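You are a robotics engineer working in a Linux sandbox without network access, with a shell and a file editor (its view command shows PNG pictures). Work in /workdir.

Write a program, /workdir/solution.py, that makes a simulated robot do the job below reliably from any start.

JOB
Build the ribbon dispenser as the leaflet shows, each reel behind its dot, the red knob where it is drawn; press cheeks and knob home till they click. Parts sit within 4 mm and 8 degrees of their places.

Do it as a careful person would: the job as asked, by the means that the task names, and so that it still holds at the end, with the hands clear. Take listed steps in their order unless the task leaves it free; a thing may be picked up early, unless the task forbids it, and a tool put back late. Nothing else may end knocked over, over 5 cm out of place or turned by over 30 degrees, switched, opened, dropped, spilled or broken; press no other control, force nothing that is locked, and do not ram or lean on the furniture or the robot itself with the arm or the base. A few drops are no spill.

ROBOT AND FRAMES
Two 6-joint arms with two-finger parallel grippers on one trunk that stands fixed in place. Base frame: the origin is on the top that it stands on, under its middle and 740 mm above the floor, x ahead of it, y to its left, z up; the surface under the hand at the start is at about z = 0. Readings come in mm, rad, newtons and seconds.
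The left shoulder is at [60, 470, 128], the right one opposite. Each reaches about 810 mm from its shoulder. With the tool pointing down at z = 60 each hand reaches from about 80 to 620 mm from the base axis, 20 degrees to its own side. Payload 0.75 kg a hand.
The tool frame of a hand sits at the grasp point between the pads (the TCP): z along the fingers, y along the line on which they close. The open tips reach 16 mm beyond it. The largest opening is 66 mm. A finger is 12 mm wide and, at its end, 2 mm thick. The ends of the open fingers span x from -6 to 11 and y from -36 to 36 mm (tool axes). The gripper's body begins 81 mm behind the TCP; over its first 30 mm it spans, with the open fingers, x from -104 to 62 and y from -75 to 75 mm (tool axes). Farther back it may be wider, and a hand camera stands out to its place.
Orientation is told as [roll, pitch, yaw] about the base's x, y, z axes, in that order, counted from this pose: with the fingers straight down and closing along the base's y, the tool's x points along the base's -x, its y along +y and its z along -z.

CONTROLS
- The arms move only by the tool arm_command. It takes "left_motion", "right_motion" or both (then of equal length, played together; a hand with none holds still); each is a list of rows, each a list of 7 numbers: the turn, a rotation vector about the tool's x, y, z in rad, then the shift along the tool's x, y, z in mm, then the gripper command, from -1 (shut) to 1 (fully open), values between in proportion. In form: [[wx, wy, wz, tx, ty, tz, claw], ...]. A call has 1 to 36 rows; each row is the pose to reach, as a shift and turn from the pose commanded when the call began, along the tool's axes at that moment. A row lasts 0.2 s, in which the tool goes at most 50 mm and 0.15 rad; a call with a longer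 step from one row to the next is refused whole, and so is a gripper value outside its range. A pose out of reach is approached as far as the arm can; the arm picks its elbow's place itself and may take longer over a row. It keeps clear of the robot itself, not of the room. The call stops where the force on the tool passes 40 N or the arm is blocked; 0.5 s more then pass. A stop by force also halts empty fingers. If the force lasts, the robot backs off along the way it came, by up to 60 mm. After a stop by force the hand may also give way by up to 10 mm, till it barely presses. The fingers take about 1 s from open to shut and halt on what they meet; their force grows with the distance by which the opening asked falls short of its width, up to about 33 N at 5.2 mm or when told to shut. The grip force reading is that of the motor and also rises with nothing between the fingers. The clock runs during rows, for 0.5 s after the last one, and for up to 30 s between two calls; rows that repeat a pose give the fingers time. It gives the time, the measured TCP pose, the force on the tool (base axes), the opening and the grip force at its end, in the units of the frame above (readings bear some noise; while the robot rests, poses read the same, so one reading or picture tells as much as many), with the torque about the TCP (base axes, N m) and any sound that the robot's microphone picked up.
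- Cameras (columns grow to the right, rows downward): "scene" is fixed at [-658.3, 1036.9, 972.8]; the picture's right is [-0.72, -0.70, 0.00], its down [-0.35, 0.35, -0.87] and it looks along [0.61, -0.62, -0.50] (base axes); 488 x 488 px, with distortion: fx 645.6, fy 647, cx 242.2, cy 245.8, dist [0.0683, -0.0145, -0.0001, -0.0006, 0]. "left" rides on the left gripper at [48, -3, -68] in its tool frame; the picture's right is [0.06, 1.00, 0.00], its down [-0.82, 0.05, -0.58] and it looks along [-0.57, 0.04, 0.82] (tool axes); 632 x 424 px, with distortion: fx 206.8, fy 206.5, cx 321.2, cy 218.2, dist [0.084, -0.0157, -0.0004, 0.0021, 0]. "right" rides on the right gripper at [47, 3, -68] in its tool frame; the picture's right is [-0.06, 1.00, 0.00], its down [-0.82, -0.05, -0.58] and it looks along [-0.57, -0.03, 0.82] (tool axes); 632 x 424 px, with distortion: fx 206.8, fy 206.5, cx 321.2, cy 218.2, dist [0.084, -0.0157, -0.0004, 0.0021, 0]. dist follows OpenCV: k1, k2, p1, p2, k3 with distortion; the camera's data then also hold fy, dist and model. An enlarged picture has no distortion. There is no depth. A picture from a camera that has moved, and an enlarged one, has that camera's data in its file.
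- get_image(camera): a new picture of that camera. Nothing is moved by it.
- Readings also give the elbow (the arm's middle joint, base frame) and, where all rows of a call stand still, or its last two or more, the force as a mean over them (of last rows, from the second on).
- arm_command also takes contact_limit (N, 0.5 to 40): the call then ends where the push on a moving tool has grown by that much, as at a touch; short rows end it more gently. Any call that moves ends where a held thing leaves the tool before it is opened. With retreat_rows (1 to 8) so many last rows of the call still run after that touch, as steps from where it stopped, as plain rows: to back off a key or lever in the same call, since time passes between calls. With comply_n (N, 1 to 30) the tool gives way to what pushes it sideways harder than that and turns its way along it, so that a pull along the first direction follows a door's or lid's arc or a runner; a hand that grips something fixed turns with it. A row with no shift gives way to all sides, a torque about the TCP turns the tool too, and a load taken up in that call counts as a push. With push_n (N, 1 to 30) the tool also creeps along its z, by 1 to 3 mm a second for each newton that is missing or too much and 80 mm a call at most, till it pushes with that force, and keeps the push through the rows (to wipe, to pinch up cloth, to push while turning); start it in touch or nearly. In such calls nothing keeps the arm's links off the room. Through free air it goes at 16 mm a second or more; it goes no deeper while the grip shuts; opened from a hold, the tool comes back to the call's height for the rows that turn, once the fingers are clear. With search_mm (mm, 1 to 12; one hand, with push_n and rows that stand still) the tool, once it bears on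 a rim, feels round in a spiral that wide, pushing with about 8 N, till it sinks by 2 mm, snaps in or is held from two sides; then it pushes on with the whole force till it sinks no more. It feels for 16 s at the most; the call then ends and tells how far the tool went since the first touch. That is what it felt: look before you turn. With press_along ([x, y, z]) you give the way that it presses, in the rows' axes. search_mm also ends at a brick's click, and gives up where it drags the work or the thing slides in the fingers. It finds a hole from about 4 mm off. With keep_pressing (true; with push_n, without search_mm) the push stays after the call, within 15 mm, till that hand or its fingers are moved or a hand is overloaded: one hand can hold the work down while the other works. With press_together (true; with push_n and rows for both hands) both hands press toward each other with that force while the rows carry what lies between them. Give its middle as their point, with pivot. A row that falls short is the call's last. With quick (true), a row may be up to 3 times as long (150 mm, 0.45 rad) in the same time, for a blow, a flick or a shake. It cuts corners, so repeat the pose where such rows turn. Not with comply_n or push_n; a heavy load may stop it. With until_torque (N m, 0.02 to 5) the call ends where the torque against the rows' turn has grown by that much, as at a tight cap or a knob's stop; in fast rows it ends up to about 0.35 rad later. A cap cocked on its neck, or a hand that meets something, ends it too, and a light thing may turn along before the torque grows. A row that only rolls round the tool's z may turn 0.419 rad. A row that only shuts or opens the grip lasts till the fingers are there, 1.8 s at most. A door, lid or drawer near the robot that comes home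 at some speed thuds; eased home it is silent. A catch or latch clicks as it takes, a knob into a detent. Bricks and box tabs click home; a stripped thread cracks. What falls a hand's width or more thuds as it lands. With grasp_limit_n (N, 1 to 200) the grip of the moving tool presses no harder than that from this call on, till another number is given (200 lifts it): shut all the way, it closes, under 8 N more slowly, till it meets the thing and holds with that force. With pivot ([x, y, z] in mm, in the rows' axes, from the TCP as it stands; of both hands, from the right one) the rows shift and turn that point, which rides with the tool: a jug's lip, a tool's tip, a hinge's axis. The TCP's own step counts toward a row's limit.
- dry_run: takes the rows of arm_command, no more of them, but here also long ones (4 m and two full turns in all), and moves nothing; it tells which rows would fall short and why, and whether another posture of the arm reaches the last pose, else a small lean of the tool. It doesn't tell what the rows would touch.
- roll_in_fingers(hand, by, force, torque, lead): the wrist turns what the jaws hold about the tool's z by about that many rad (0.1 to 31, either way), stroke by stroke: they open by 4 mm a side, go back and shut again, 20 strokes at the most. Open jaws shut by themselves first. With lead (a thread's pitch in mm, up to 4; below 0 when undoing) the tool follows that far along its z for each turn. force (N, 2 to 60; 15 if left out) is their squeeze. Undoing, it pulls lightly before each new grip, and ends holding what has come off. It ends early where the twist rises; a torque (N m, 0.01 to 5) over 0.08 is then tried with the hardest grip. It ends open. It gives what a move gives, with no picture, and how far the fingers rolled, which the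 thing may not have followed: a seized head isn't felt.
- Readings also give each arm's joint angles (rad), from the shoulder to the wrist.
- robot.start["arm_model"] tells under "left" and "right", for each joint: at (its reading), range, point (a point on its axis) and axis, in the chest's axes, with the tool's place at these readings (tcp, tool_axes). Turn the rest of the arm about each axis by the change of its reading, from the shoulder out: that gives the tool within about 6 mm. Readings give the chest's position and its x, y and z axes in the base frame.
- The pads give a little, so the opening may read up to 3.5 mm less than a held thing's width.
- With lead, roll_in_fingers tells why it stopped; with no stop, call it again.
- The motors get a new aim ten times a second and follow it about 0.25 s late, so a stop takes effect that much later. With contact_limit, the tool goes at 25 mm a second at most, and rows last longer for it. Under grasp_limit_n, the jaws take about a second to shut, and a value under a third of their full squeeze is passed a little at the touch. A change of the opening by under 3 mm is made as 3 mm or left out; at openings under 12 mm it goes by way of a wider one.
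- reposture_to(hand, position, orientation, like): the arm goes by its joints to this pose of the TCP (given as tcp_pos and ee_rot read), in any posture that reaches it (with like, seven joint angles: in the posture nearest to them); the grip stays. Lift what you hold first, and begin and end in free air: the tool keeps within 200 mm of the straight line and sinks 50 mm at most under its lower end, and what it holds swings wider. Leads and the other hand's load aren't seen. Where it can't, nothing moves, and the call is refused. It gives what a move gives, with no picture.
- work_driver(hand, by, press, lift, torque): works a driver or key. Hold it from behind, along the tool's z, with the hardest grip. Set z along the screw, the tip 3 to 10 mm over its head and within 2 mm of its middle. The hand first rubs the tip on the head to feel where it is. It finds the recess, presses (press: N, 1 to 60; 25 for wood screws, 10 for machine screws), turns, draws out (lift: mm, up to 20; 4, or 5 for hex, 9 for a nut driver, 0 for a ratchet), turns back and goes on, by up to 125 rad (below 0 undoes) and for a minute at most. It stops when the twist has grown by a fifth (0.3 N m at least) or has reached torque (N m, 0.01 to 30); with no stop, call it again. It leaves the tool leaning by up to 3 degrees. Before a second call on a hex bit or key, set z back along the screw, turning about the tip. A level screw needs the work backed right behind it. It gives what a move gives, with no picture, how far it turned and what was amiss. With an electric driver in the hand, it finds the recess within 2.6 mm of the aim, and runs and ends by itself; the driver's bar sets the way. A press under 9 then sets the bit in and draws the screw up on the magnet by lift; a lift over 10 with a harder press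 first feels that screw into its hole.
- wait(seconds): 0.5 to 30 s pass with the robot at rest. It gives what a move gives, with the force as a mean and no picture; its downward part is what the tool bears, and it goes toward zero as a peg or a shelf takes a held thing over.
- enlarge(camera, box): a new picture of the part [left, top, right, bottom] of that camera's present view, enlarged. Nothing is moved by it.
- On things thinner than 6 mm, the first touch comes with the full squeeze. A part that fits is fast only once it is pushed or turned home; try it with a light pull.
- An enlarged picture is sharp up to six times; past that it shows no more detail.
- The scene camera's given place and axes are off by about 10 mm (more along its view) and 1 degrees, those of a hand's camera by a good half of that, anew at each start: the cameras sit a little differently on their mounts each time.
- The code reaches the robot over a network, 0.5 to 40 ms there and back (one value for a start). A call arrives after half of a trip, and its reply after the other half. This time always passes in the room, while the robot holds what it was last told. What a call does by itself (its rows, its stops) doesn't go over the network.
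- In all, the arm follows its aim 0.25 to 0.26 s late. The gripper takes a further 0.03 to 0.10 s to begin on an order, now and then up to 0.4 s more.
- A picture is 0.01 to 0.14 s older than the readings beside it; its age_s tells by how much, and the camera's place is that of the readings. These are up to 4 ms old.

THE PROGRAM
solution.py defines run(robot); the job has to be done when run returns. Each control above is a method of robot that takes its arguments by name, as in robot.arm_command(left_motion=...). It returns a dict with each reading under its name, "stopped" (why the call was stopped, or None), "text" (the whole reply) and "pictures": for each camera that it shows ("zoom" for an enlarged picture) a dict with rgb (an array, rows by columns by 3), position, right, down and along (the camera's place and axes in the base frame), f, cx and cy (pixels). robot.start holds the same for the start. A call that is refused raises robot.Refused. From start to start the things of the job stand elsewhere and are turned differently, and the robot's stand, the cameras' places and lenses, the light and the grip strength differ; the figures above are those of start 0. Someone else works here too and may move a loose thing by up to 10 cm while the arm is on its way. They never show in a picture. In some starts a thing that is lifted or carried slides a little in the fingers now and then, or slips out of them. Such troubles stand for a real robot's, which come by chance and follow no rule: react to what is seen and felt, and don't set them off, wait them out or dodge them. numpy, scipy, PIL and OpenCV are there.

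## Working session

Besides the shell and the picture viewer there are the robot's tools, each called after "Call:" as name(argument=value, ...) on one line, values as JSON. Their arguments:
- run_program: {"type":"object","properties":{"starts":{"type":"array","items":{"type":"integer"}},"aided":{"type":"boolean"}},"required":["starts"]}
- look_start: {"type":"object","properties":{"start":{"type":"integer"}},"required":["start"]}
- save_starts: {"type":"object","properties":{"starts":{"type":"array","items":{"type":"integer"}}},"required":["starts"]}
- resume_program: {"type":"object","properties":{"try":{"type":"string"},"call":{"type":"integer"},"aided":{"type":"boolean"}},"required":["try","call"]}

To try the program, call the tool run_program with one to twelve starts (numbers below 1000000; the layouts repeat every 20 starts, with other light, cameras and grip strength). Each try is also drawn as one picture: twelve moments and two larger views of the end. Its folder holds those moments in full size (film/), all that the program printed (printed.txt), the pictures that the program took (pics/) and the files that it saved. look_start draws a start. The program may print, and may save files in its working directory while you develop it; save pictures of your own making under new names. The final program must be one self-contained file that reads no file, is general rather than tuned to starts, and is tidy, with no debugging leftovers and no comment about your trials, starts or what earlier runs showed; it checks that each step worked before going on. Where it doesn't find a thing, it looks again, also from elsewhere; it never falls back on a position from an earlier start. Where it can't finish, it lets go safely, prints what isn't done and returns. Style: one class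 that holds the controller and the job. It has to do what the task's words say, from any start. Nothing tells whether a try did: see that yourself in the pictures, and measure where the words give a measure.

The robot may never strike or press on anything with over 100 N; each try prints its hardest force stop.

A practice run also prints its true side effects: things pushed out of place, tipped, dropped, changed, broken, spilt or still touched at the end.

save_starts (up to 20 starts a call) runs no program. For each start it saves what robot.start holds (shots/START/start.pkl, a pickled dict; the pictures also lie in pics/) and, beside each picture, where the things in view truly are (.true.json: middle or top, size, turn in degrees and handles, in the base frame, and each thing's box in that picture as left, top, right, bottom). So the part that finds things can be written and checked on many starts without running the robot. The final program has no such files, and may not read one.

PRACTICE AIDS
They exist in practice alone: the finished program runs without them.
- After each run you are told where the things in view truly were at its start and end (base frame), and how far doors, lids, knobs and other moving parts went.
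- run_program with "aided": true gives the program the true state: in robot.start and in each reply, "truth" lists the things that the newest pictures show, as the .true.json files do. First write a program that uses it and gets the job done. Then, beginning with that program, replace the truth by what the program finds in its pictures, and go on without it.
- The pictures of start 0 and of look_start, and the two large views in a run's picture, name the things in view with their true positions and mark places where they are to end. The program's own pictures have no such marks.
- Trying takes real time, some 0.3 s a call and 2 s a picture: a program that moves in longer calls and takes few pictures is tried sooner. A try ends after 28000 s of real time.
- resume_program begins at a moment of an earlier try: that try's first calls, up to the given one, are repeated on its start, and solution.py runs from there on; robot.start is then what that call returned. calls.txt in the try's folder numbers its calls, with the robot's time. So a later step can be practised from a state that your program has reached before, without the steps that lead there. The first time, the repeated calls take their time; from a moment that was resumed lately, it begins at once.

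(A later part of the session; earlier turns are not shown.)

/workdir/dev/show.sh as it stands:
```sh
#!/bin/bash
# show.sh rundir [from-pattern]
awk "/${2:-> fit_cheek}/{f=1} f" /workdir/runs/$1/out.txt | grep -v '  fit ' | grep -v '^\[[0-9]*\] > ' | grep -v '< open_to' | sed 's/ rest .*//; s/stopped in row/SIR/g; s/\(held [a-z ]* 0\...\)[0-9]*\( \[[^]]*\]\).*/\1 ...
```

```bash
cd /workdir/dev; ./show.sh 019_start10 'plan purple' 200 | grep -v 'resight\|settle' | head -8; grep -A3 'plan purple' ../runs/019_start10/out.txt | head -1; grep 'fit_base' ../runs/019_start10/out.txt | tail -42 | head -12; echo; ./show.sh 019_start13 'plan pink' 200 | grep -v 'resight\|sight_base\|arm_command' | head -60;  ./show.sh 019_start13 'not where' 260 | head -20
```

```text
[123] plan purple cheek True 0.1 right 50 (461.8,-60.1,40.7) z[-0.02 0.23 -0.97] yaw -90.2 (248.0,-184.5,45.7) z[-0. 0.2 -0.98] yaw -91.5
[135] held purple cheek 0.9 [-0.02 0.94 -0.6 1.49 -0.09 -0.39]
[137] < sight_base right True (246.9,-84.9,-0.4) z[ 0.01 -0. 1. ] yaw -91.4
[138] held purple cheek 0.95 [ 0.19 -0.13 -0.03 0.11 -0. -0.1 ]
[140] < sight_base right True (247.1,-84.7,-0.0) z[ 0.01 -0. 1. ] yaw -91.4
[141] held purple cheek 0.96 [-0.01 0.2 -0.05 0.14 -0.02 -0.01]
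[144] >> arm_command {'push_n': 10, 'press_along': [0.24123288210244423, 0.04466400297964149, 0.9694389219700141], 'search_mm': 3} None the right tool went since the first touch: [0.3, -1.7, -1.7]
[145] < sight_base right False 
[123] plan purple cheek True 0.1 right 50 (461.8,-60.1,40.7) z[-0.02  0.23 -0.97] yaw -90.2 (248.0,-184.5,45.7) z[-0.    0.2  -0.98] yaw -91.5
[137]    fit 74 fit_base BASE 1.00/127
[140]    fit 76 fit_base BASE 0.93/268
[145]    fit 78 fit_base BASE 0.68/279
[146]    fit 79 fit_base BASE 0.68/279
[151]    fit 82 fit_base BASE 0.59/73
[152]    fit 83 fit_base BASE 0.58/73
[155]    fit 84 fit_base BASE 1.00/102
[158]    fit 85 fit_base BASE 1.00/107
[161]    fit 87 fit_base BASE 0.91/69
[170]    fit 89 fit_base BASE 0.73/71
[171]    fit 90 fit_base BASE 0.75/71
[174]    fit 91 fit_base BASE 0.95/108

[70] plan pink cheek True 4.21 left 10 (440.8,122.0,36.3) z[ 0.76 -0.01 -0.65] yaw 179.0 (244.6,78.4,54.0) z[-0.64 0. -0.77] yaw 179.8
[76] < settle left 6.48 [-0.98 -0.25 -0.17 0.09 -1.72 6.16]
[80] < settle left 0.82 [-0.26 -0.2 -0.21 0.33 -0.11 0.62]
[83] held pink cheek 0.9 [ 0.01 0.21 0.08 -0.64 -0.05 0.25]
[86] held pink cheek 0.84 [ 0.09 0.52 -0.09 -1.27 -0.02 0.19]
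[89] held pink cheek 0.89 [-0.14 0.34 -0.04 -0.94 0.14 0.25]
[92] < settle left 0.81 [-0.03 0.25 -0.25 0.51 0.44 -0.26]
[95] held pink cheek 0.89 [-0.67 0.11 0.22 -0.33 -0.11 0.01]
[95] entered False [ 0.64 -0.87 0.84 5.45 2.15 4.44] [ 5.7 5.2 10.7]
[100] held pink cheek 0.87 [ 0.07 0.2 -0. -0.4 0.1 -0.11]
[106] < settle left 1.30 [-0.11 -0.02 -0.08 0.77 -0.31 0.98]
[109] held pink cheek 0.82 [ 0.47 0.14 -0.48 -0.2 0.19 -0.1 ]
[109] entered False [ 0.64 -1.23 4.15 6.6 1.35 4.18] [2. 2.4 8.8]
[114] held pink cheek 0.85 [-0.21 0.44 0.11 0.23 0.02 -1.56]
[120] < settle left 0.92 [-0.08 -0.14 -0. -0.09 -0.21 0.88]
[123] held pink cheek 0.87 [-0.44 0.8 0.3 -0.06 -0.15 -1.78]
[123] entered False [-1.1 -0.31 -1.62 3.71 0.98 3.92] [-4.4 5.2 5.9]
[128] held pink cheek 0.89 [ 0.03 0.12 -0.17 0. 0.12 -0.29]
[131] < settle left 0.73 [ 0.11 0.08 -0.15 0.26 0.03 -0.64]
[134] held pink cheek 0.74 [ 0.07 -0.28 -0.14 0.52 0.07 0.26]
[134] entered False [-0.44 -0.37 -0.75 0.54 -1.42 2.46] [-1.1 2.5 11.2]
[135] !! fit_cheek pink cheek the pink cheek does not go into its slot
[135] SETBACK the pink cheek does not go into its slot
[142] held pink cheek 0.78 [ 0.28 -0.18 -0.07 0.31 0.26 0.24]
[145] held pink cheek 0.77 [ 0.07 -0.08 -0.06 0.05 -0.03 0.31]
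[150] < settle left 0.64 [-0.39 0.09 -0.01 -0.02 0.01 -0.48]
[153] held pink cheek 0.82 [-1.18 0.23 0.4 0.21 -0.56 -0.59]
[153] entered False [-0.16 1.87 0.33 1.3 1.5 2.59] [ 2.8 12.7 8.2]
[158] held pink cheek 0.87 [ 0.62 0.31 -0.37 -0.24 0.5 -0.3 ]
[164] < settle left 1.56 [-0.29 0.07 -0.1 -0.04 -0.92 1.21]
[167] held pink cheek 0.87 [ 0.19 0.3 -0.09 -0.67 0.22 0.36]
[167] entered False [-1.38 -1.3 -0.73 -0.33 3.8 -0.9 ] [-3.5 3.1 9.5]
[172] held pink cheek 0.79 [ 0.12 -0.16 0.14 0.03 0.09 0.55]
[178] < settle left 2.18 [-0.32 -0.28 0.12 2.04 -0.4 0.49]
[181] held pink cheek 0.82 [ 0.16 -0.22 -0.37 0.78 -0.24 -0.45]
[181] entered False [ 1.04 -1.5 0.19 -0.67 3.16 -1.08] [ 2.1 -0.7 6.7]
[186] held pink cheek 0.88 [ 0.18 -0.28 0.19 1.11 0.04 -0.54]
[192] < settle left 1.26 [ 0.14 0.08 0.06 0.34 0.29 -1.16]
[195] held pink cheek 0.88 [-0.26 0.58 -0.01 0.67 -0.17 -2.24]
[195] entered False [ 0.04 -1.12 0.08 0.41 -7.05 2.74] [ 0.5 -2.6 5.3]
[196] !! fit_cheek pink cheek the pink cheek does not go into its slot
[196] SETBACK the pink cheek does not go into its slot
[203] held pink cheek 0.88 [ 0.04 0.53 0.11 -0.31 0.19 -0.7 ]
[206] held pink cheek 0.87 [-0.02 0.06 -0.1 0.05 0.06 -0.09]
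[210] < settle left 0.92 [ 0.03 -0.02 0.12 0.65 0.63 0.11]
[213] held pink cheek 0.85 [ 0.05 -0.35 -0.23 0.23 -0.02 0.67]
[213] entered False [-1.77 -2.46 -0.62 -0.26 1.84 -0.44] [-0.2 -0.2 9.7]
[218] held pink cheek 0.85 [ 0.32 -0.47 0.19 1.07 -0.1 -0.05]
[221] < settle left 0.89 [-0. 0.17 -0.09 -0.85 0.03 -0.17]
[224] held pink cheek 0.82 [-0.39 0.5 -0.12 0.26 -0.33 -1.43]
[224] entered False [-1.19 0.63 0.05 0.69 -1.03 2.37] [-3.1 12.1 9.6]
[229] held pink cheek 0.85 [-0.08 0.27 0.05 -0.03 0.11 -0.35]
[229] < settle left 0.66 [-0.04 0.49 0.24 0.14 -0.19 -0.21]
[232] held pink cheek 0.82 [ 0.28 -0.2 -0.28 0.24 0.13 0.31]
[232] entered False [-1.3 -1.92 -0.19 -0.03 2.75 -0.3 ] [-3.6 -0.4 9.3]
[237] held pink cheek 0.82 [ 0.15 -0.38 0.35 0.63 0.12 0.35]
[242] < settle left 0.60 [-0.11 -0.21 0.1 0.34 -0.29 -0.29]
[245] held pink cheek 0.82 [-0.22 -0.05 0.03 1.06 -0.32 -1.15]
[245] entered False [ 0.37 -1.15 -0.12 -0.27 -0.88 1.01] [ 2.5 -4.9 9.9]
[246] !! fit_cheek pink cheek the pink cheek does not go into its slot
[336] !! resight left pink cheek the pink cheek is not where it was
[336] !! take pink cheek the pink cheek is not where it was
[336] !! fetch pink cheek the pink cheek is not where it was
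[336] !! fit_cheek pink cheek the pink cheek is not where it was
[336] SETBACK the pink cheek is not where it was
[340] < sight_base left True (239.5,-27.9,0.1) z[ 0. -0. 1.] yaw -89.9
[341] >> arm_command {} None left hand out of reach, approached as far as the arm can: row 13 (row 13: the arm would meet the robot's body; short by 11.0 mm and 0.07 rad)
[341] !! survey the left arm was stopped on its way
[341] !! fit_cheek pink cheek the left arm was stopped on its way
[341] SETBACK the left arm was stopped on its way
[344] < sight_base left True (239.7,-27.9,0.5) z[0. 0. 1.] yaw -90.0
[346] >> arm_command {} None left hand out of reach, approached as far as the arm can: row 2 (row 2: the arm would meet the robot's body; short by 9.0 mm and 0.035 rad)
[346] !! survey the left arm was stopped on its way
[346] !! fit_cheek pink cheek the left arm was stopped on its way
[346] SETBACK the left arm was stopped on its way
[349] < sight_base left True (239.6,-27.8,0.2) z[ 0. -0. 1.] yaw -90.0
[351] >> arm_command {} None left hand out of reach, approached as far as the arm can: row 1 (row 1: the arm would meet the robot's body; short by 4.0 mm and 0.017 rad)
[351] !! survey the left arm was stopped on its way
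[351] !! fit_cheek pink cheek the left arm was stopped on its way
[351] SETBACK the left arm was stopped on its way
```

```bash
cd /workdir/dev; wc -l *.py; cat build.py; cat geom.py kin.py
```

```text
     7 build.py
   438 ctl.py
    61 ctl0.py
   399 ctl_v1.py
    68 devtail.py
    10 dv.py
    28 e1.py
    25 e2.py
    14 e3.py
    15 e4.py
     7 e5.py
    26 e6.py
    49 e7.py
    24 e8.py
   191 find.py
   311 fit.py
    77 geom.py
    63 grips.py
   481 job.py
   269 job_v1.py
    94 kin.py
    27 meas.py
    16 mont.py
    36 shapecal.py
    82 shapes.py
     9 sheet.py
    13 t1.py
    54 t10.py
    15 t11.py
     9 t12.py
    14 t13.py
    20 t14.py
    11 t15.py
     9 t16.py
    11 t17.py
     7 t18.py
    23 t19.py
    52 t2.py
     6 t20.py
    11 t21.py
    30 t22.py
    12 t23.py
    10 t3.py
    29 t4.py
    12 t5.py
    19 t6.py
    35 t7.py
    47 t8.py
    30 t9.py
    11 viz.py
  3317 total
import sys,re
out=[]
for f in sys.argv[1:]:
    s=open('/workdir/dev/'+f+'.py').read()
    if '#<<\n' in s: s=s.split('#<<\n',1)[1]
    out.append(s.strip('\n'))
open('/workdir/solution.py','w').write('\n\n\n'.join(out)+'\n')
from types import SimpleNamespace as Record

import cv2
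import numpy as np
from scipy.spatial import ConvexHull
from scipy.spatial.transform import Rotation

EX, EY, EZ = np.eye(3)
DEG = np.pi / 180


# ---------------------------------------------------------------- rigid motions

def unit(v):
    v = np.asarray(v, float)
    return v / np.maximum(np.linalg.norm(v, axis=-1, keepdims=True), 1e-9)


def turn(vector):
    return Rotation.from_rotvec(np.asarray(vector, float)).as_matrix()


def turn_of(matrix):
    return Rotation.from_matrix(matrix[:3, :3]).as_rotvec()


def frame(place=(0, 0, 0), axes=None):
    T = np.eye(4)
    T[:3, 3] = place
    if axes is not None:
        T[:3, :3] = axes
    return T


def inv(T):
    return frame(-T[:3, :3].T @ T[:3, 3], T[:3, :3].T)


def apply(T, points):
    return np.asarray(points, float) @ T[:3, :3].T + T[:3, 3]


def nudged(T, twist):
    """T turned about its own origin by twist[:3] and shifted by twist[3:], in outer axes."""
    return frame(T[:3, 3] + twist[3:], turn(twist[:3]) @ T[:3, :3])


def shifted(T, shift):
    return frame(T[:3, 3] + shift, T[:3, :3])


def twist_between(A, B):
    """The twist that nudges A onto B."""
    return np.r_[turn_of(B[:3, :3] @ A[:3, :3].T), B[:3, 3] - A[:3, 3]]


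def flat(x, y, z, yaw):
    return frame((x, y, z), turn(EZ * yaw))


def heading(vector):
    return float(np.arctan2(vector[1], vector[0]))


def wrap(angle, period=2 * np.pi):
    return (angle + period / 2) % period - period / 2


def tool_axes(yaw=0.0, pitch=0.0, roll=0.0):
    return Rotation.from_euler('xyz', [roll, pitch, yaw]).as_matrix() @ np.diag([-1.0, 1, -1])


def axes_with_z(z, x_hint=EZ):
    z = unit(z)
    y = np.cross(z, x_hint)
    y = unit(y if np.linalg.norm(y) > 0.05 else np.cross(z, EX + 0.3 * EY))
    return np.column_stack([np.cross(y, z), y, z])
from geom import *
#<<
# ---------------------------------------------------------------- arm kinematics

JOINTS = [0, 1, 3, 4, 5, 6]
ERROR_SD = np.r_[np.array([1, 1, 1, 3, 3, 3]) * DEG, [0.3 * DEG] * 3, [1.5] * 3, [0.5 * DEG] * 3, [1.0] * 3]


def arm_chain(model, chest):
    u, _, v = np.linalg.svd(np.array(model['tool_axes']).T)
    limits = np.array(model['range'])[JOINTS] + [0.08, -0.08]
    limits[2, 0], limits[4, 1] = 0.45, 1.85
    return Record(axes=unit(np.array(model['axis'])[JOINTS]) @ chest[:3, :3].T, limits=limits,
                  points=apply(chest, np.array(model['point'])[JOINTS]),
                  at=np.array(model['at'])[JOINTS], tool=chest @ frame(model['tcp'], u @ v))


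def corrected(chain, errors):
    """The chain with its joint offsets, the twist of its foot and the twist of its tool applied."""
    foot, tool = nudged(np.eye(4), errors[6:12]), nudged(np.eye(4), errors[12:])
    return Record(axes=chain.axes @ foot[:3, :3].T, points=apply(foot, chain.points), limits=chain.limits,
                  at=chain.at - errors[:6], tool=foot @ chain.tool @ tool)


def forward(chain, q):
    """The tool's pose at joint angles q, and its twist for a turn of each joint."""
    T, axes, points = np.eye(4), [], []
    turns = Rotation.from_rotvec(chain.axes * (q - chain.at)[:, None]).as_matrix()
    for R, axis, point in zip(turns, chain.axes, chain.points):
        axes.append(T[:3, :3] @ axis)
        points.append(apply(T, point))
        T = T @ frame(point - R @ point, R)
    T = T @ chain.tool
    return T, np.hstack([axes, np.cross(axes, T[:3, 3] - np.array(points))]).T


def joints_for(chain, T, q, bounded=True):
    """The joint angles nearest to q for a tool pose, and by how far (mm) they miss it."""
    scale = np.array([200.0, 200, 200, 1, 1, 1])
    for _ in range(20):
        here, J = forward(chain, q)
        miss, J = twist_between(here, T) * scale, J * scale[:, None]
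        step = np.linalg.solve(J.T @ J + 25 * np.eye(6), J.T @ miss)
        step *= min(1.0, 0.5 / max(np.abs(step).max(), 1e-9))
        before, q = q, np.clip(q + step, *chain.limits.T) if bounded else q + step
        if np.abs(q - before).max() < 5e-5:
            break
    return q, float(np.linalg.norm(miss))


def posture_for(chain, T):
    """The elbow-up joint angles for a tool pose, and by how far (mm) they miss it."""
    outward = T[:3, 3] - 200 * T[:3, 2] - chain.points[0]
    swing = wrap(heading(outward) - heading(chain.points[4] - chain.points[0])) * chain.axes[0, 2]
    q = np.array([chain.at[0] + swing, 0.3, 1.5, 0.0, 1.2, 0.0])
    here = forward(chain, q)[0]
    local = inv(here) @ T
    q[5] = -np.arctan2(local[1, 0] - local[0, 1], local[0, 0] + local[1, 1])
    q[5] *= -np.sign(chain.axes[5] @ chain.tool[:3, 2])
    return joints_for(chain, T, q)


def carried(lever):
    """The matrix that takes a twist about one point to the same twist about a point at lever from it."""
    return np.block([[np.eye(3), np.zeros((3, 3))], [np.cross(np.eye(3), lever).T, np.eye(3)]])


def calibrate(arms, sightings, rests):
    """Fits the arms' errors, and the places where the base rested flat, to all sightings of it."""
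    used = sorted({s.rest for s in sightings})
    n = 18 * len(arms)
    for _ in range(4):
        H = np.diag(np.r_[np.tile(ERROR_SD ** -2, len(arms)), np.full(3 * len(used), 1e-9)])
        g = -np.r_[np.concatenate([arm.errors / ERROR_SD ** 2 for arm in arms]), np.zeros(3 * len(used))]
        for s in sightings:
            hand, joints = forward(s.arm.true, s.q)
            seen = hand @ s.relative
            i, k = 18 * [arm is s.arm for arm in arms].index(True), n + 3 * used.index(s.rest)
            moves = np.hstack([joints, carried(hand[:3, 3]), np.kron(np.eye(2), hand[:3, :3])])
            J = np.zeros((6, len(g)))
            J[:, i:i + 18] = carried(seen[:3, 3] - hand[:3, 3]) @ moves
            J[2:5, k:k + 3] = -np.eye(3)
            miss = twist_between(seen, rests[s.rest])
            s.misfit = miss @ s.weight @ miss
            weight = s.weight / (1 + s.misfit / 60) if s.tried else s.weight
            s.tried = True
            H += J.T @ weight @ J
            g += J.T @ weight @ miss
        step = np.linalg.solve(H, g)
        for i, arm in enumerate(arms):
            arm.errors = arm.errors + step[18 * i:18 * i + 18]
            arm.true = corrected(arm.chain, arm.errors)
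        for k, rest in enumerate(used):
            rests[rest] = nudged(rests[rest], np.r_[0, 0, step[n + 3 * k:n + 3 * k + 3], 0])
```

```bash
cd /workdir/dev; cat fit.py shapes.py
```

```text
from geom import *
#<<
# ---------------------------------------------------------------- shapes
# A shape is a set of edge samples (place, tangent, outward side, expected colour step outward in
# Lab, weight), of round barrels along its z whose outline depends on the view, and of convex
# solids that hide what lies behind them.

ANY_STEP = (0.0, 0.0, 0.0)
DARKER, LIGHTER = (-1.0, 0.0, 0.0), (1.0, 0.0, 0.0)


def samples(points, tangent, outward, step=ANY_STEP, weight=1.0):
    points = np.atleast_2d(points)
    columns = [np.broadcast_to(np.asarray(c, float), points.shape) for c in (tangent, outward, step)]
    return np.hstack([points, *columns, np.full((len(points), 1), weight)])


def line(a, b, outward, step=ANY_STEP, weight=1.0, gap=3.0):
    a, b = np.array(a, float), np.array(b, float)
    n = max(2, int(np.linalg.norm(b - a) / gap))
    t = (np.arange(n)[:, None] + 0.7) / (n + 0.4)
    return samples(a + t * (b - a), unit(b - a), outward, step, weight)


def rectangle(x0, x1, y0, y1, z, step=ANY_STEP, weight=1.0, gap=3.0):
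    return np.vstack([line((x0, y0, z), (x1, y0, z), -EY, step, weight, gap),
                      line((x0, y1, z), (x1, y1, z), EY, step, weight, gap),
                      line((x0, y0, z), (x0, y1, z), -EX, step, weight, gap),
                      line((x1, y0, z), (x1, y1, z), EX, step, weight, gap)])


def arc(centre, radius, n, step=ANY_STEP, weight=1.0, u=EX, v=EY, span=2 * np.pi):
    a = (np.arange(n)[:, None] + 0.5) * span / n
    outward = np.cos(a) * u + np.sin(a) * v
    return samples(centre + radius * outward, np.cos(a) * v - np.sin(a) * u, outward, step, weight)


def solid(points, shrink=0.3):
    planes = np.unique(np.round(ConvexHull(points).equations, 5), axis=0)
    return planes + [0, 0, 0, shrink]


def block(x0, x1, y0, y1, z0, z1):
    return solid([(x, y, z) for x in (x0, x1) for y in (y0, y1) for z in (z0, z1)])


def drum(*profile):
    a = np.arange(16) * np.pi / 8
    return solid([(r * np.cos(t), r * np.sin(t), z) for z, r in profile for t in a])


def shape(edges, solids, barrels=()):
    edges = np.vstack(edges)
    return Record(edges=edges, solids=list(solids), barrels=list(barrels),
                  middle=(edges[:, :3].min(0) + edges[:, :3].max(0)) / 2)


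def outline(form, eye):
    """All edge samples of a shape as seen from a point given in its own frame."""
    parts = [form.edges]
    far = np.hypot(eye[0], eye[1])
    for z0, z1, radius, step, weight in form.barrels:
        if far > radius * 1.2:
            for side in (-1, 1):
                a = heading(eye) + side * np.arccos(radius / far)
                out = np.array([np.cos(a), np.sin(a), 0])
                parts.append(line(radius * out + z0 * EZ, radius * out + z1 * EZ, out, step, weight, 2.0))
    return np.vstack(parts)


def body(form, T, turn_sd=0.0, shift_sd=0.0, parent=None):
    """A shape at pose T (in its parent's frame), free to move by so much about and along the
    parent's axes."""
    sd = np.r_[np.broadcast_to(turn_sd, 3), np.broadcast_to(shift_sd, 3)].astype(float)
    return Record(form=form, T=T.copy(), prior=T.copy(), sd=sd, parent=parent, cov=np.diag(sd ** 2))


def world(thing):
    return thing.T if thing.parent is None else world(thing.parent) @ thing.T


def hidden(points, eye, things):
    """Which points lie behind a solid of one of the things."""
    out = np.zeros(len(points), bool)
    for thing in things:
        back = inv(world(thing))
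        p, e = apply(back, points), apply(back, eye)
        for planes in thing.form.solids:
            start = p @ planes[:, :3].T + planes[:, 3]
            end = planes[:, :3] @ e + planes[:, 3]
            t = start / np.where(np.abs(start - end) < 1e-9, 1e-9, start - end)
            enter = np.where(start > 0, np.where(end > 0, 2.0, t), 0.0).max(axis=1)
            leave = np.where((start <= 0) & (end > 0), t, 1.0).min(axis=1)
            out |= enter < leave
    return out


# ---------------------------------------------------------------- pictures

def camera_pose(picture):
    u, _, v = np.linalg.svd(np.column_stack([picture['right'], picture['down'], picture['along']]))
    return frame(picture['position'], u @ v)


def make_view(picture, camera):
    rgb = np.ascontiguousarray(picture['rgb'])
    lab = cv2.cvtColor(cv2.GaussianBlur(rgb.astype(np.float32) / 255, (0, 0), 0.8), cv2.COLOR_RGB2Lab)
    return Record(rgb=rgb, lab=lab, slopes={}, camera=camera, size=np.array(rgb.shape[1::-1]),
                  f=np.array([picture['f'], picture.get('fy', picture['f'])]),
                  centre=np.array([picture['cx'], picture['cy']]) - 0.5,
                  dist=np.array(picture.get('dist', np.zeros(5)), float))


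def distort(xy, dist):
    x, y = xy[..., 0], xy[..., 1]
    r2 = np.minimum(x * x + y * y, 4.0)
    k = 1 + r2 * (dist[0] + r2 * (dist[1] + r2 * dist[4]))
    return np.stack([x * k + 2 * dist[2] * x * y + dist[3] * (r2 + 2 * x * x),
                     y * k + 2 * dist[3] * x * y + dist[2] * (r2 + 2 * y * y)], -1)


def project(view, points):
    p = apply(inv(world(view.camera)), points)
    uv = distort(p[..., :2] / np.maximum(p[..., 2:], 1e-3), view.dist) * view.f + view.centre
    return np.where(p[..., 2:] > 5, uv, -1e4)


def rays(view, pixels):
    seen = (np.asarray(pixels, float) - view.centre) / view.f
    xy = seen.copy()
    for _ in range(12):
        xy += 0.8 * (seen - distort(xy, view.dist))
    return unit(np.concatenate([xy, np.ones_like(xy[..., :1])], -1)) @ world(view.camera)[:3, :3].T


def eye_of(view):
    return world(view.camera)[:3, 3]


def at_height(view, pixels, z):
    d, eye = rays(view, pixels), eye_of(view)
    return eye + d * (z - eye[2]) / np.minimum(d[..., 2:], -1e-3)


def inside(view, uv, margin=3):
    return np.all((uv >= margin) & (uv <= view.size - 1 - margin), axis=-1)


def colours_at(image, uv):
    uv = np.asarray(uv, np.float32)
    grid = uv.reshape(len(uv), -1, 2)
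    out = cv2.remap(image, grid[..., 0], grid[..., 1], cv2.INTER_LINEAR, borderMode=cv2.BORDER_REPLICATE)
    return out.reshape(*uv.shape[:-1], -1)


# ---------------------------------------------------------------- fitting shapes to pictures

def visible_edges(view, thing, others):
    T, eye = world(thing), eye_of(view)
    rows = outline(thing.form, apply(inv(T), eye))
    points = apply(T, rows[:, :3])
    uv = project(view, points)
    along = project(view, points + 0.2 * rows[:, 3:6] @ T[:3, :3].T) - uv
    scale = view.f[0] / np.linalg.norm(points - eye, axis=1)
    keep = inside(view, uv, 4) & (np.linalg.norm(along, axis=1) > 0.03 * scale)
    keep[keep] = ~hidden(points[keep], eye, [thing] + [o for o in others if o is not thing])
    rows, points, uv, along = rows[keep], points[keep], uv[keep], unit(along[keep])
    normal = along[:, ::-1] * [1, -1]
    outward = project(view, points + 0.2 * rows[:, 6:9] @ T[:3, :3].T) - uv
    normal *= np.where(np.sum(normal * outward, 1) < 0, -1, 1)[:, None]
    return Record(view=view, thing=thing, local=rows[:, :3], uv=uv, along=along, normal=normal,
                  step=rows[:, 9:12], weight=rows[:, 12], scale=scale[keep])


def edge_strength(edges, reach):
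    """The colour step across each edge sample at every whole pixel within reach."""
    k = np.arange(-reach - 2, reach + 3)
    spread = np.clip(edges.scale * 0.6, 1.0, 3.0)[:, None, None, None]
    uv = (edges.uv[:, None, None] + k[None, :, None, None] * edges.normal[:, None, None]
          + spread * np.array([-1, 0, 1])[None, None, :, None] * edges.along[:, None, None])
    profile = colours_at(edges.view.lab, uv).mean(axis=2)
    change = (profile[:, 2:] - profile[:, :-2]) / 2
    strength = np.linalg.norm(change, axis=2)
    agrees = np.einsum('nkc,nc->nk', change, edges.step) >= 0
    return strength * agrees * inside(edges.view, uv[:, 1:-1, 1], 1)


def find_candidates(edges, reach, count=5):
    """Adds the strongest colour steps near each sample: how far outward they lie, and how clear."""
    s = edge_strength(edges, reach)
    a, b, c = s[:, :-2], s[:, 1:-1], s[:, 2:]
    peak = np.where((b > a) & (b >= c) & (b > 0.5), b, 0.0)
    offset = np.arange(-reach, reach + 1) + np.clip((c - a) / np.maximum(2 * (2 * b - a - c), 1e-6), -0.5, 0.5)
    best = np.argsort(-peak, axis=1)[:, :count]
    edges.offset = np.take_along_axis(offset, best, 1)
    peak = np.take_along_axis(peak, best, 1)
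    edges.clear = peak ** 2 / (peak ** 2 + 2.5 ** 2)


def lineage(thing):
    return [] if thing is None else [thing] + lineage(thing.parent)


def misfit(edges, blur):
    """Each sample's distance to the steps near it (pixels), and how much that counts."""
    points = apply(world(edges.thing), edges.local)
    moved = np.sum((project(edges.view, points) - edges.uv) * edges.normal, 1)
    gap = edges.offset - moved[:, None]
    sd = np.hypot(blur * edges.scale, 0.6)
    belief = edges.clear * np.exp(-0.5 * (gap / sd[:, None]) ** 2)
    total = belief.sum(1)
    return points, (belief * gap).sum(1) / np.maximum(total, 1e-9), total / (total + 0.15), sd


def improve(groups, free, blur):
    """One Gauss-Newton step on the poses of all free bodies."""
    index = {id(thing): 6 * i for i, thing in enumerate(free)}
    sd = np.maximum(np.concatenate([thing.sd for thing in free]), 1e-6)
    H = np.diag(1 / sd ** 2)
    g = np.concatenate([twist_between(thing.T, thing.prior) for thing in free]) / sd ** 2
    for edges in groups:
        points, gap, trust, spread = misfit(edges, blur)
        here = project(edges.view, points)
        slope = np.stack([np.sum((project(edges.view, points + 0.05 * e) - here) * edges.normal, 1)
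                          for e in np.eye(3)], 1) / 0.05
        J = np.zeros((len(points), len(g)))
        for sign, chain in ((1, lineage(edges.thing)), (-1, lineage(edges.view.camera))):
            for thing in chain:
                if id(thing) in index:
                    axes = np.eye(3) if thing.parent is None else world(thing.parent)[:3, :3]
                    lever = np.cross(points - world(thing)[:3, 3], slope)
                    J[:, index[id(thing)]:index[id(thing)] + 6] += sign * np.hstack([lever @ axes, slope @ axes])
        w = edges.weight * trust / (2 * spread) ** 2
        H += J.T @ (J * w[:, None])
        g += J.T @ (w * gap)
    cov = np.linalg.inv(H * np.outer(sd, sd)) * np.outer(sd, sd)
    step = cov @ g
    for thing in free:
        i = index[id(thing)]
        thing.T = nudged(thing.T, step[i:i + 6])
        thing.cov = cov[i:i + 6, i:i + 6]


def fit(views, things, others=(), blurs=(3.0, 1.5, 0.7, 0.35)):
    """Moves the free bodies (things, cameras and their parents) till the shapes' edges lie on the
    pictures' edges. blurs are the misfits (mm) to allow for, stage by stage. Each thing gets
    'seen', its number of visible samples, and 'match', the share of them that found an edge."""
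    chains = [b for t in list(things) + [v.camera for v in views] for b in lineage(t)]
    free = list({id(b): b for b in chains if b.sd.any()}.values())
    groups = []
    for blur in blurs:
        groups = [visible_edges(view, thing, list(things) + list(others)) for view in views for thing in things]
        groups = [edges for edges in groups if len(edges.uv)]
        for edges in groups:
            find_candidates(edges, int(np.clip(3 * blur * edges.scale.max() + 3, 4, 60)), 8 if blur > 2 else 4)
        for _ in range(5 if free else 0):
            improve(groups, free, blur)
    for thing in things:
        trust = [misfit(edges, blurs[-1])[2] for edges in groups if edges.thing is thing]
        trust = np.concatenate(trust) if trust else np.zeros(0)
        thing.seen, thing.match = len(trust), float(np.mean(trust > 0.5)) if len(trust) else 0.0
    return groups


def edge_scores(view, edges, placed, soft):
    """How well each set of placed sample points (sets, samples, 3) lies on the picture's edges,
    blurred by about soft pixels."""
    soft = 1.4 ** round(np.log(soft) / np.log(1.4))
    if soft not in view.slopes:
        lab = cv2.GaussianBlur(view.lab, (0, 0), soft)
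        view.slopes[soft] = [cv2.Sobel(lab, cv2.CV_32F, *d, scale=np.hypot(soft, 1.0) / 8) for d in ((1, 0), (0, 1))]
    uv = project(view, placed)
    gx, gy = (colours_at(slope, uv) for slope in view.slopes[soft])
    normal, tangent = edges.normal.astype(np.float32), edges.along.astype(np.float32)
    across = gx * normal[:, :1] + gy * normal[:, 1:]
    along = gx * tangent[:, :1] + gy * tangent[:, 1:]
    strength = np.sqrt(np.einsum('tnc,tnc->tn', across, across)) - np.sqrt(np.einsum('tnc,tnc->tn', along, along))
    strength = np.maximum(strength, 0) * (np.einsum('tnc,nc->tn', across, edges.step) >= 0) * inside(view, uv, 1)
    return strength / (strength + 3.0) @ edges.weight


def grid(*spans):
    """All twists on a grid; a span is (reach, step) or None, for the three turns and three shifts."""
    ticks = [np.arange(-round(s[0] / s[1]), round(s[0] / s[1]) + 1) * s[1] if s else [0.0] for s in spans]
    return np.stack(np.meshgrid(*ticks, indexing='ij'), -1).reshape(-1, 6)


def search(view, things, mover, twists, others=(), blur=1.5):
    """Tries twists of one body (the thing, or else the camera), leaves it at the best and returns
    how well the edges lie then, from 0 to 1."""
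    axes = np.eye(3) if mover.parent is None else world(mover.parent)[:3, :3]
    turns = Rotation.from_rotvec(twists[:, :3] @ axes.T).as_matrix()
    shifts, origin = twists[:, 3:] @ axes.T, world(mover)[:3, 3]
    total, count = np.zeros(len(twists)), 25.0
    for thing in things:
        edges = visible_edges(view, thing, list(things) + list(others))
        if not len(edges.uv):
            continue
        thin = max(1, len(edges.uv) // 100)
        for name in ('local', 'normal', 'along', 'step', 'weight'):
            setattr(edges, name, getattr(edges, name)[::thin])
        points = apply(world(thing), edges.local) - origin
        if mover is view.camera:
            placed = (points - shifts[:, None]) @ turns
        else:
            placed = points @ turns.transpose(0, 2, 1) + shifts[:, None]
        total += thin * edge_scores(view, edges, placed + origin, max(0.8, blur * np.median(edges.scale) / 2))
        count += thin * edges.weight.sum()
    total *= 1 - 0.04 * np.linalg.norm(twists / np.maximum(np.abs(twists).max(0), 1e-9), axis=1)
    mover.T = nudged(mover.T, twists[np.argmax(total)])
    return total.max() / count
from fit import *
#<<
# ---------------------------------------------------------------- the parts
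# The base's frame lies in the middle of its underside, x towards the knob's end, the dots at -y.

COLOURS = ('pink', 'yellow', 'teal', 'purple')
DECK, RAIL_TOP, MIDLINE, SLOT_X, SLOT_FLOOR = 20.2, 28.0, 3.5, 102.0, 8.0
POCKET_X = (-63.0, -21.0, 21.0, 63.0)
DOTS = np.array([(x, -36.3, DECK) for x in POCKET_X])
HOLE_HEIGHT, REEL_RADIUS, ROD_LENGTH, HEAD_LENGTH, KNOB_LENGTH = 40.0, 28.0, 228.0, 20.0, 21.0


def base_shape():
    edges = [rectangle(-120, 120, -48.5, 48.5, DECK, (-1, -1, 0), gap=4)]
    solids = [block(-120, 120, -48.5, 48.5, 0, DECK)]
    for side in (-1, 1):
        edges.append(rectangle(side * SLOT_X - 5.4, side * SLOT_X + 5.4, -21.8, 28.8, DECK, LIGHTER, gap=2.6))
        y0, y1 = sorted((MIDLINE + side * 20.6, MIDLINE + side * 26.9))
        edges.append(rectangle(-77.9, 77.9, y0, y1, RAIL_TOP, weight=0.4, gap=4.4))
        solids.append(block(-77.9, 77.9, y0, y1, 20, RAIL_TOP))
    for dot, step in zip(DOTS, [(-0.5, -1, 0), (-1, 0, -1), (0, 1, 1), (0, 0, 1)]):
        edges.append(arc(dot, 7.5, 20, step, 1.5))
        for side in (-1, 1):
            x0, x1 = sorted((dot[0] + side * 12.3, dot[0] + side * 15.1))
            edges += [line((x0, -13.5, RAIL_TOP), (x0, 20.5, RAIL_TOP), -EX, DARKER, 0.3, 4.4),
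                      line((x1, -13.5, RAIL_TOP), (x1, 20.5, RAIL_TOP), EX, DARKER, 0.3, 4.4)]
            solids.append(block(x0, x1, -17, 24, 20, RAIL_TOP))
    return shape(edges, solids)


def cheek_shape():
    """Upright on its foot, its faces across x."""
    a = np.linspace(0, np.pi, 17)
    rim = [(25, 0)] + list(zip(25 * np.cos(a), 39.5 + 22.1 * np.sin(a))) + [(-25, 0), (25, 0)]
    edges = []
    for x in (-5.0, 5.0):
        edges.append(arc(np.array([x, 0, 39.7]), 5.9, 18, u=EY, v=EZ))
        edges += [line((x, *p), (x, *q), (x / 5, q[1] - p[1], p[0] - q[0]), gap=2.4) for p, q in zip(rim, rim[1:])]
    edges += [line((-5, y, 0), (5, y, 0), -EZ, gap=1.2) for y in (-25, 25)]
    return shape(edges, [solid([(x, *p) for x in (-5, 5) for p in rim], 0.15)])


def reel_shape():
    """About its middle, its axis along z."""
    edges = [arc(EZ * side * z, r, n) for side in (-1, 1) for z, r, n in ((11, 28, 48), (9.35, 28, 48), (11, 8.6, 18))]
    solids = [drum((-11, 25.5), (11, 25.5)), drum((-11, 28), (-9.35, 28)), drum((11, 28), (9.35, 28))]
    return shape(edges, solids, [(-8, 8, 25.5, ANY_STEP, 1)])


def knob_shape():
    """Its mouth at the origin, its closed end towards z."""
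    edges = [arc(0 * EZ, 12, 28), arc(16.5 * EZ, 12, 28), arc(KNOB_LENGTH * EZ, 9, 24)]
    return shape(edges, [drum((0, 12), (16.5, 12), (KNOB_LENGTH, 9))], [(1, 15, 12, ANY_STEP, 1)])


def rod_shape():
    """The shoulder of its head at the origin, its tip towards z."""
    edges = [arc(0 * EZ, 11, 28), arc((2 - HEAD_LENGTH) * EZ, 11, 28), arc(-HEAD_LENGTH * EZ, 9, 24),
             arc(ROD_LENGTH * EZ, 2.5, 10), arc((ROD_LENGTH - 4) * EZ, 5, 12)]
    solids = [drum((0, 11), (2 - HEAD_LENGTH, 11), (-HEAD_LENGTH, 9)),
              drum((0, 5), (ROD_LENGTH - 4, 5), (ROD_LENGTH, 2.5))]
    return shape(edges, solids, [(-16, -1, 11, ANY_STEP, 1), (2, ROD_LENGTH - 5, 5, ANY_STEP, 0.5)])


def finger_shapes():
    """One finger in tool axes, its pad at y = 0: its outline, and the room that it hides."""
    back, front, outer = np.array([-1.2, 0, 16]), np.array([8.7, 0, 16]), np.array([8.7, 1.5, 16])
    edges = [line(back, front, EZ, LIGHTER, 2, 1.1), line(back, (-14.2, 3.5, -20.8), -EX, LIGHTER, 1, 1.5),
             line(outer, (14.4, 13.3, -11.6), EX + EY, LIGHTER, 1, 1.1)]
    wedge = [(x, y, 17) for x in (-2, 9.7) for y in (-0.3, 2.5)]
    wedge += [(-28, 4, -60), (26, 0, -60), (-28, 35, -60), (26, 37, -60)]
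    knuckle = [(x, y, z) for x in (0, 28) for y in (1, 26) for z in (-36, -70)]
    return shape(edges, []), shape(edges, [solid(wedge, 0), solid(knuckle, 0)])


BASE, CHEEK, REEL, KNOB, ROD = base_shape(), cheek_shape(), reel_shape(), knob_shape(), rod_shape()
FINGER_OUTLINE, FINGER = finger_shapes()
HOLDER = Record(solids=[block(5, 11, -25, 25, 0, 11), block(-11, -5, -25, 25, 0, 11)])


def fingers(form, width, hand):
    return [body(form, np.diag([1.0, side, 1, 1]) @ frame((0, width / 2, 0)), parent=hand) for side in (1, -1)]
```

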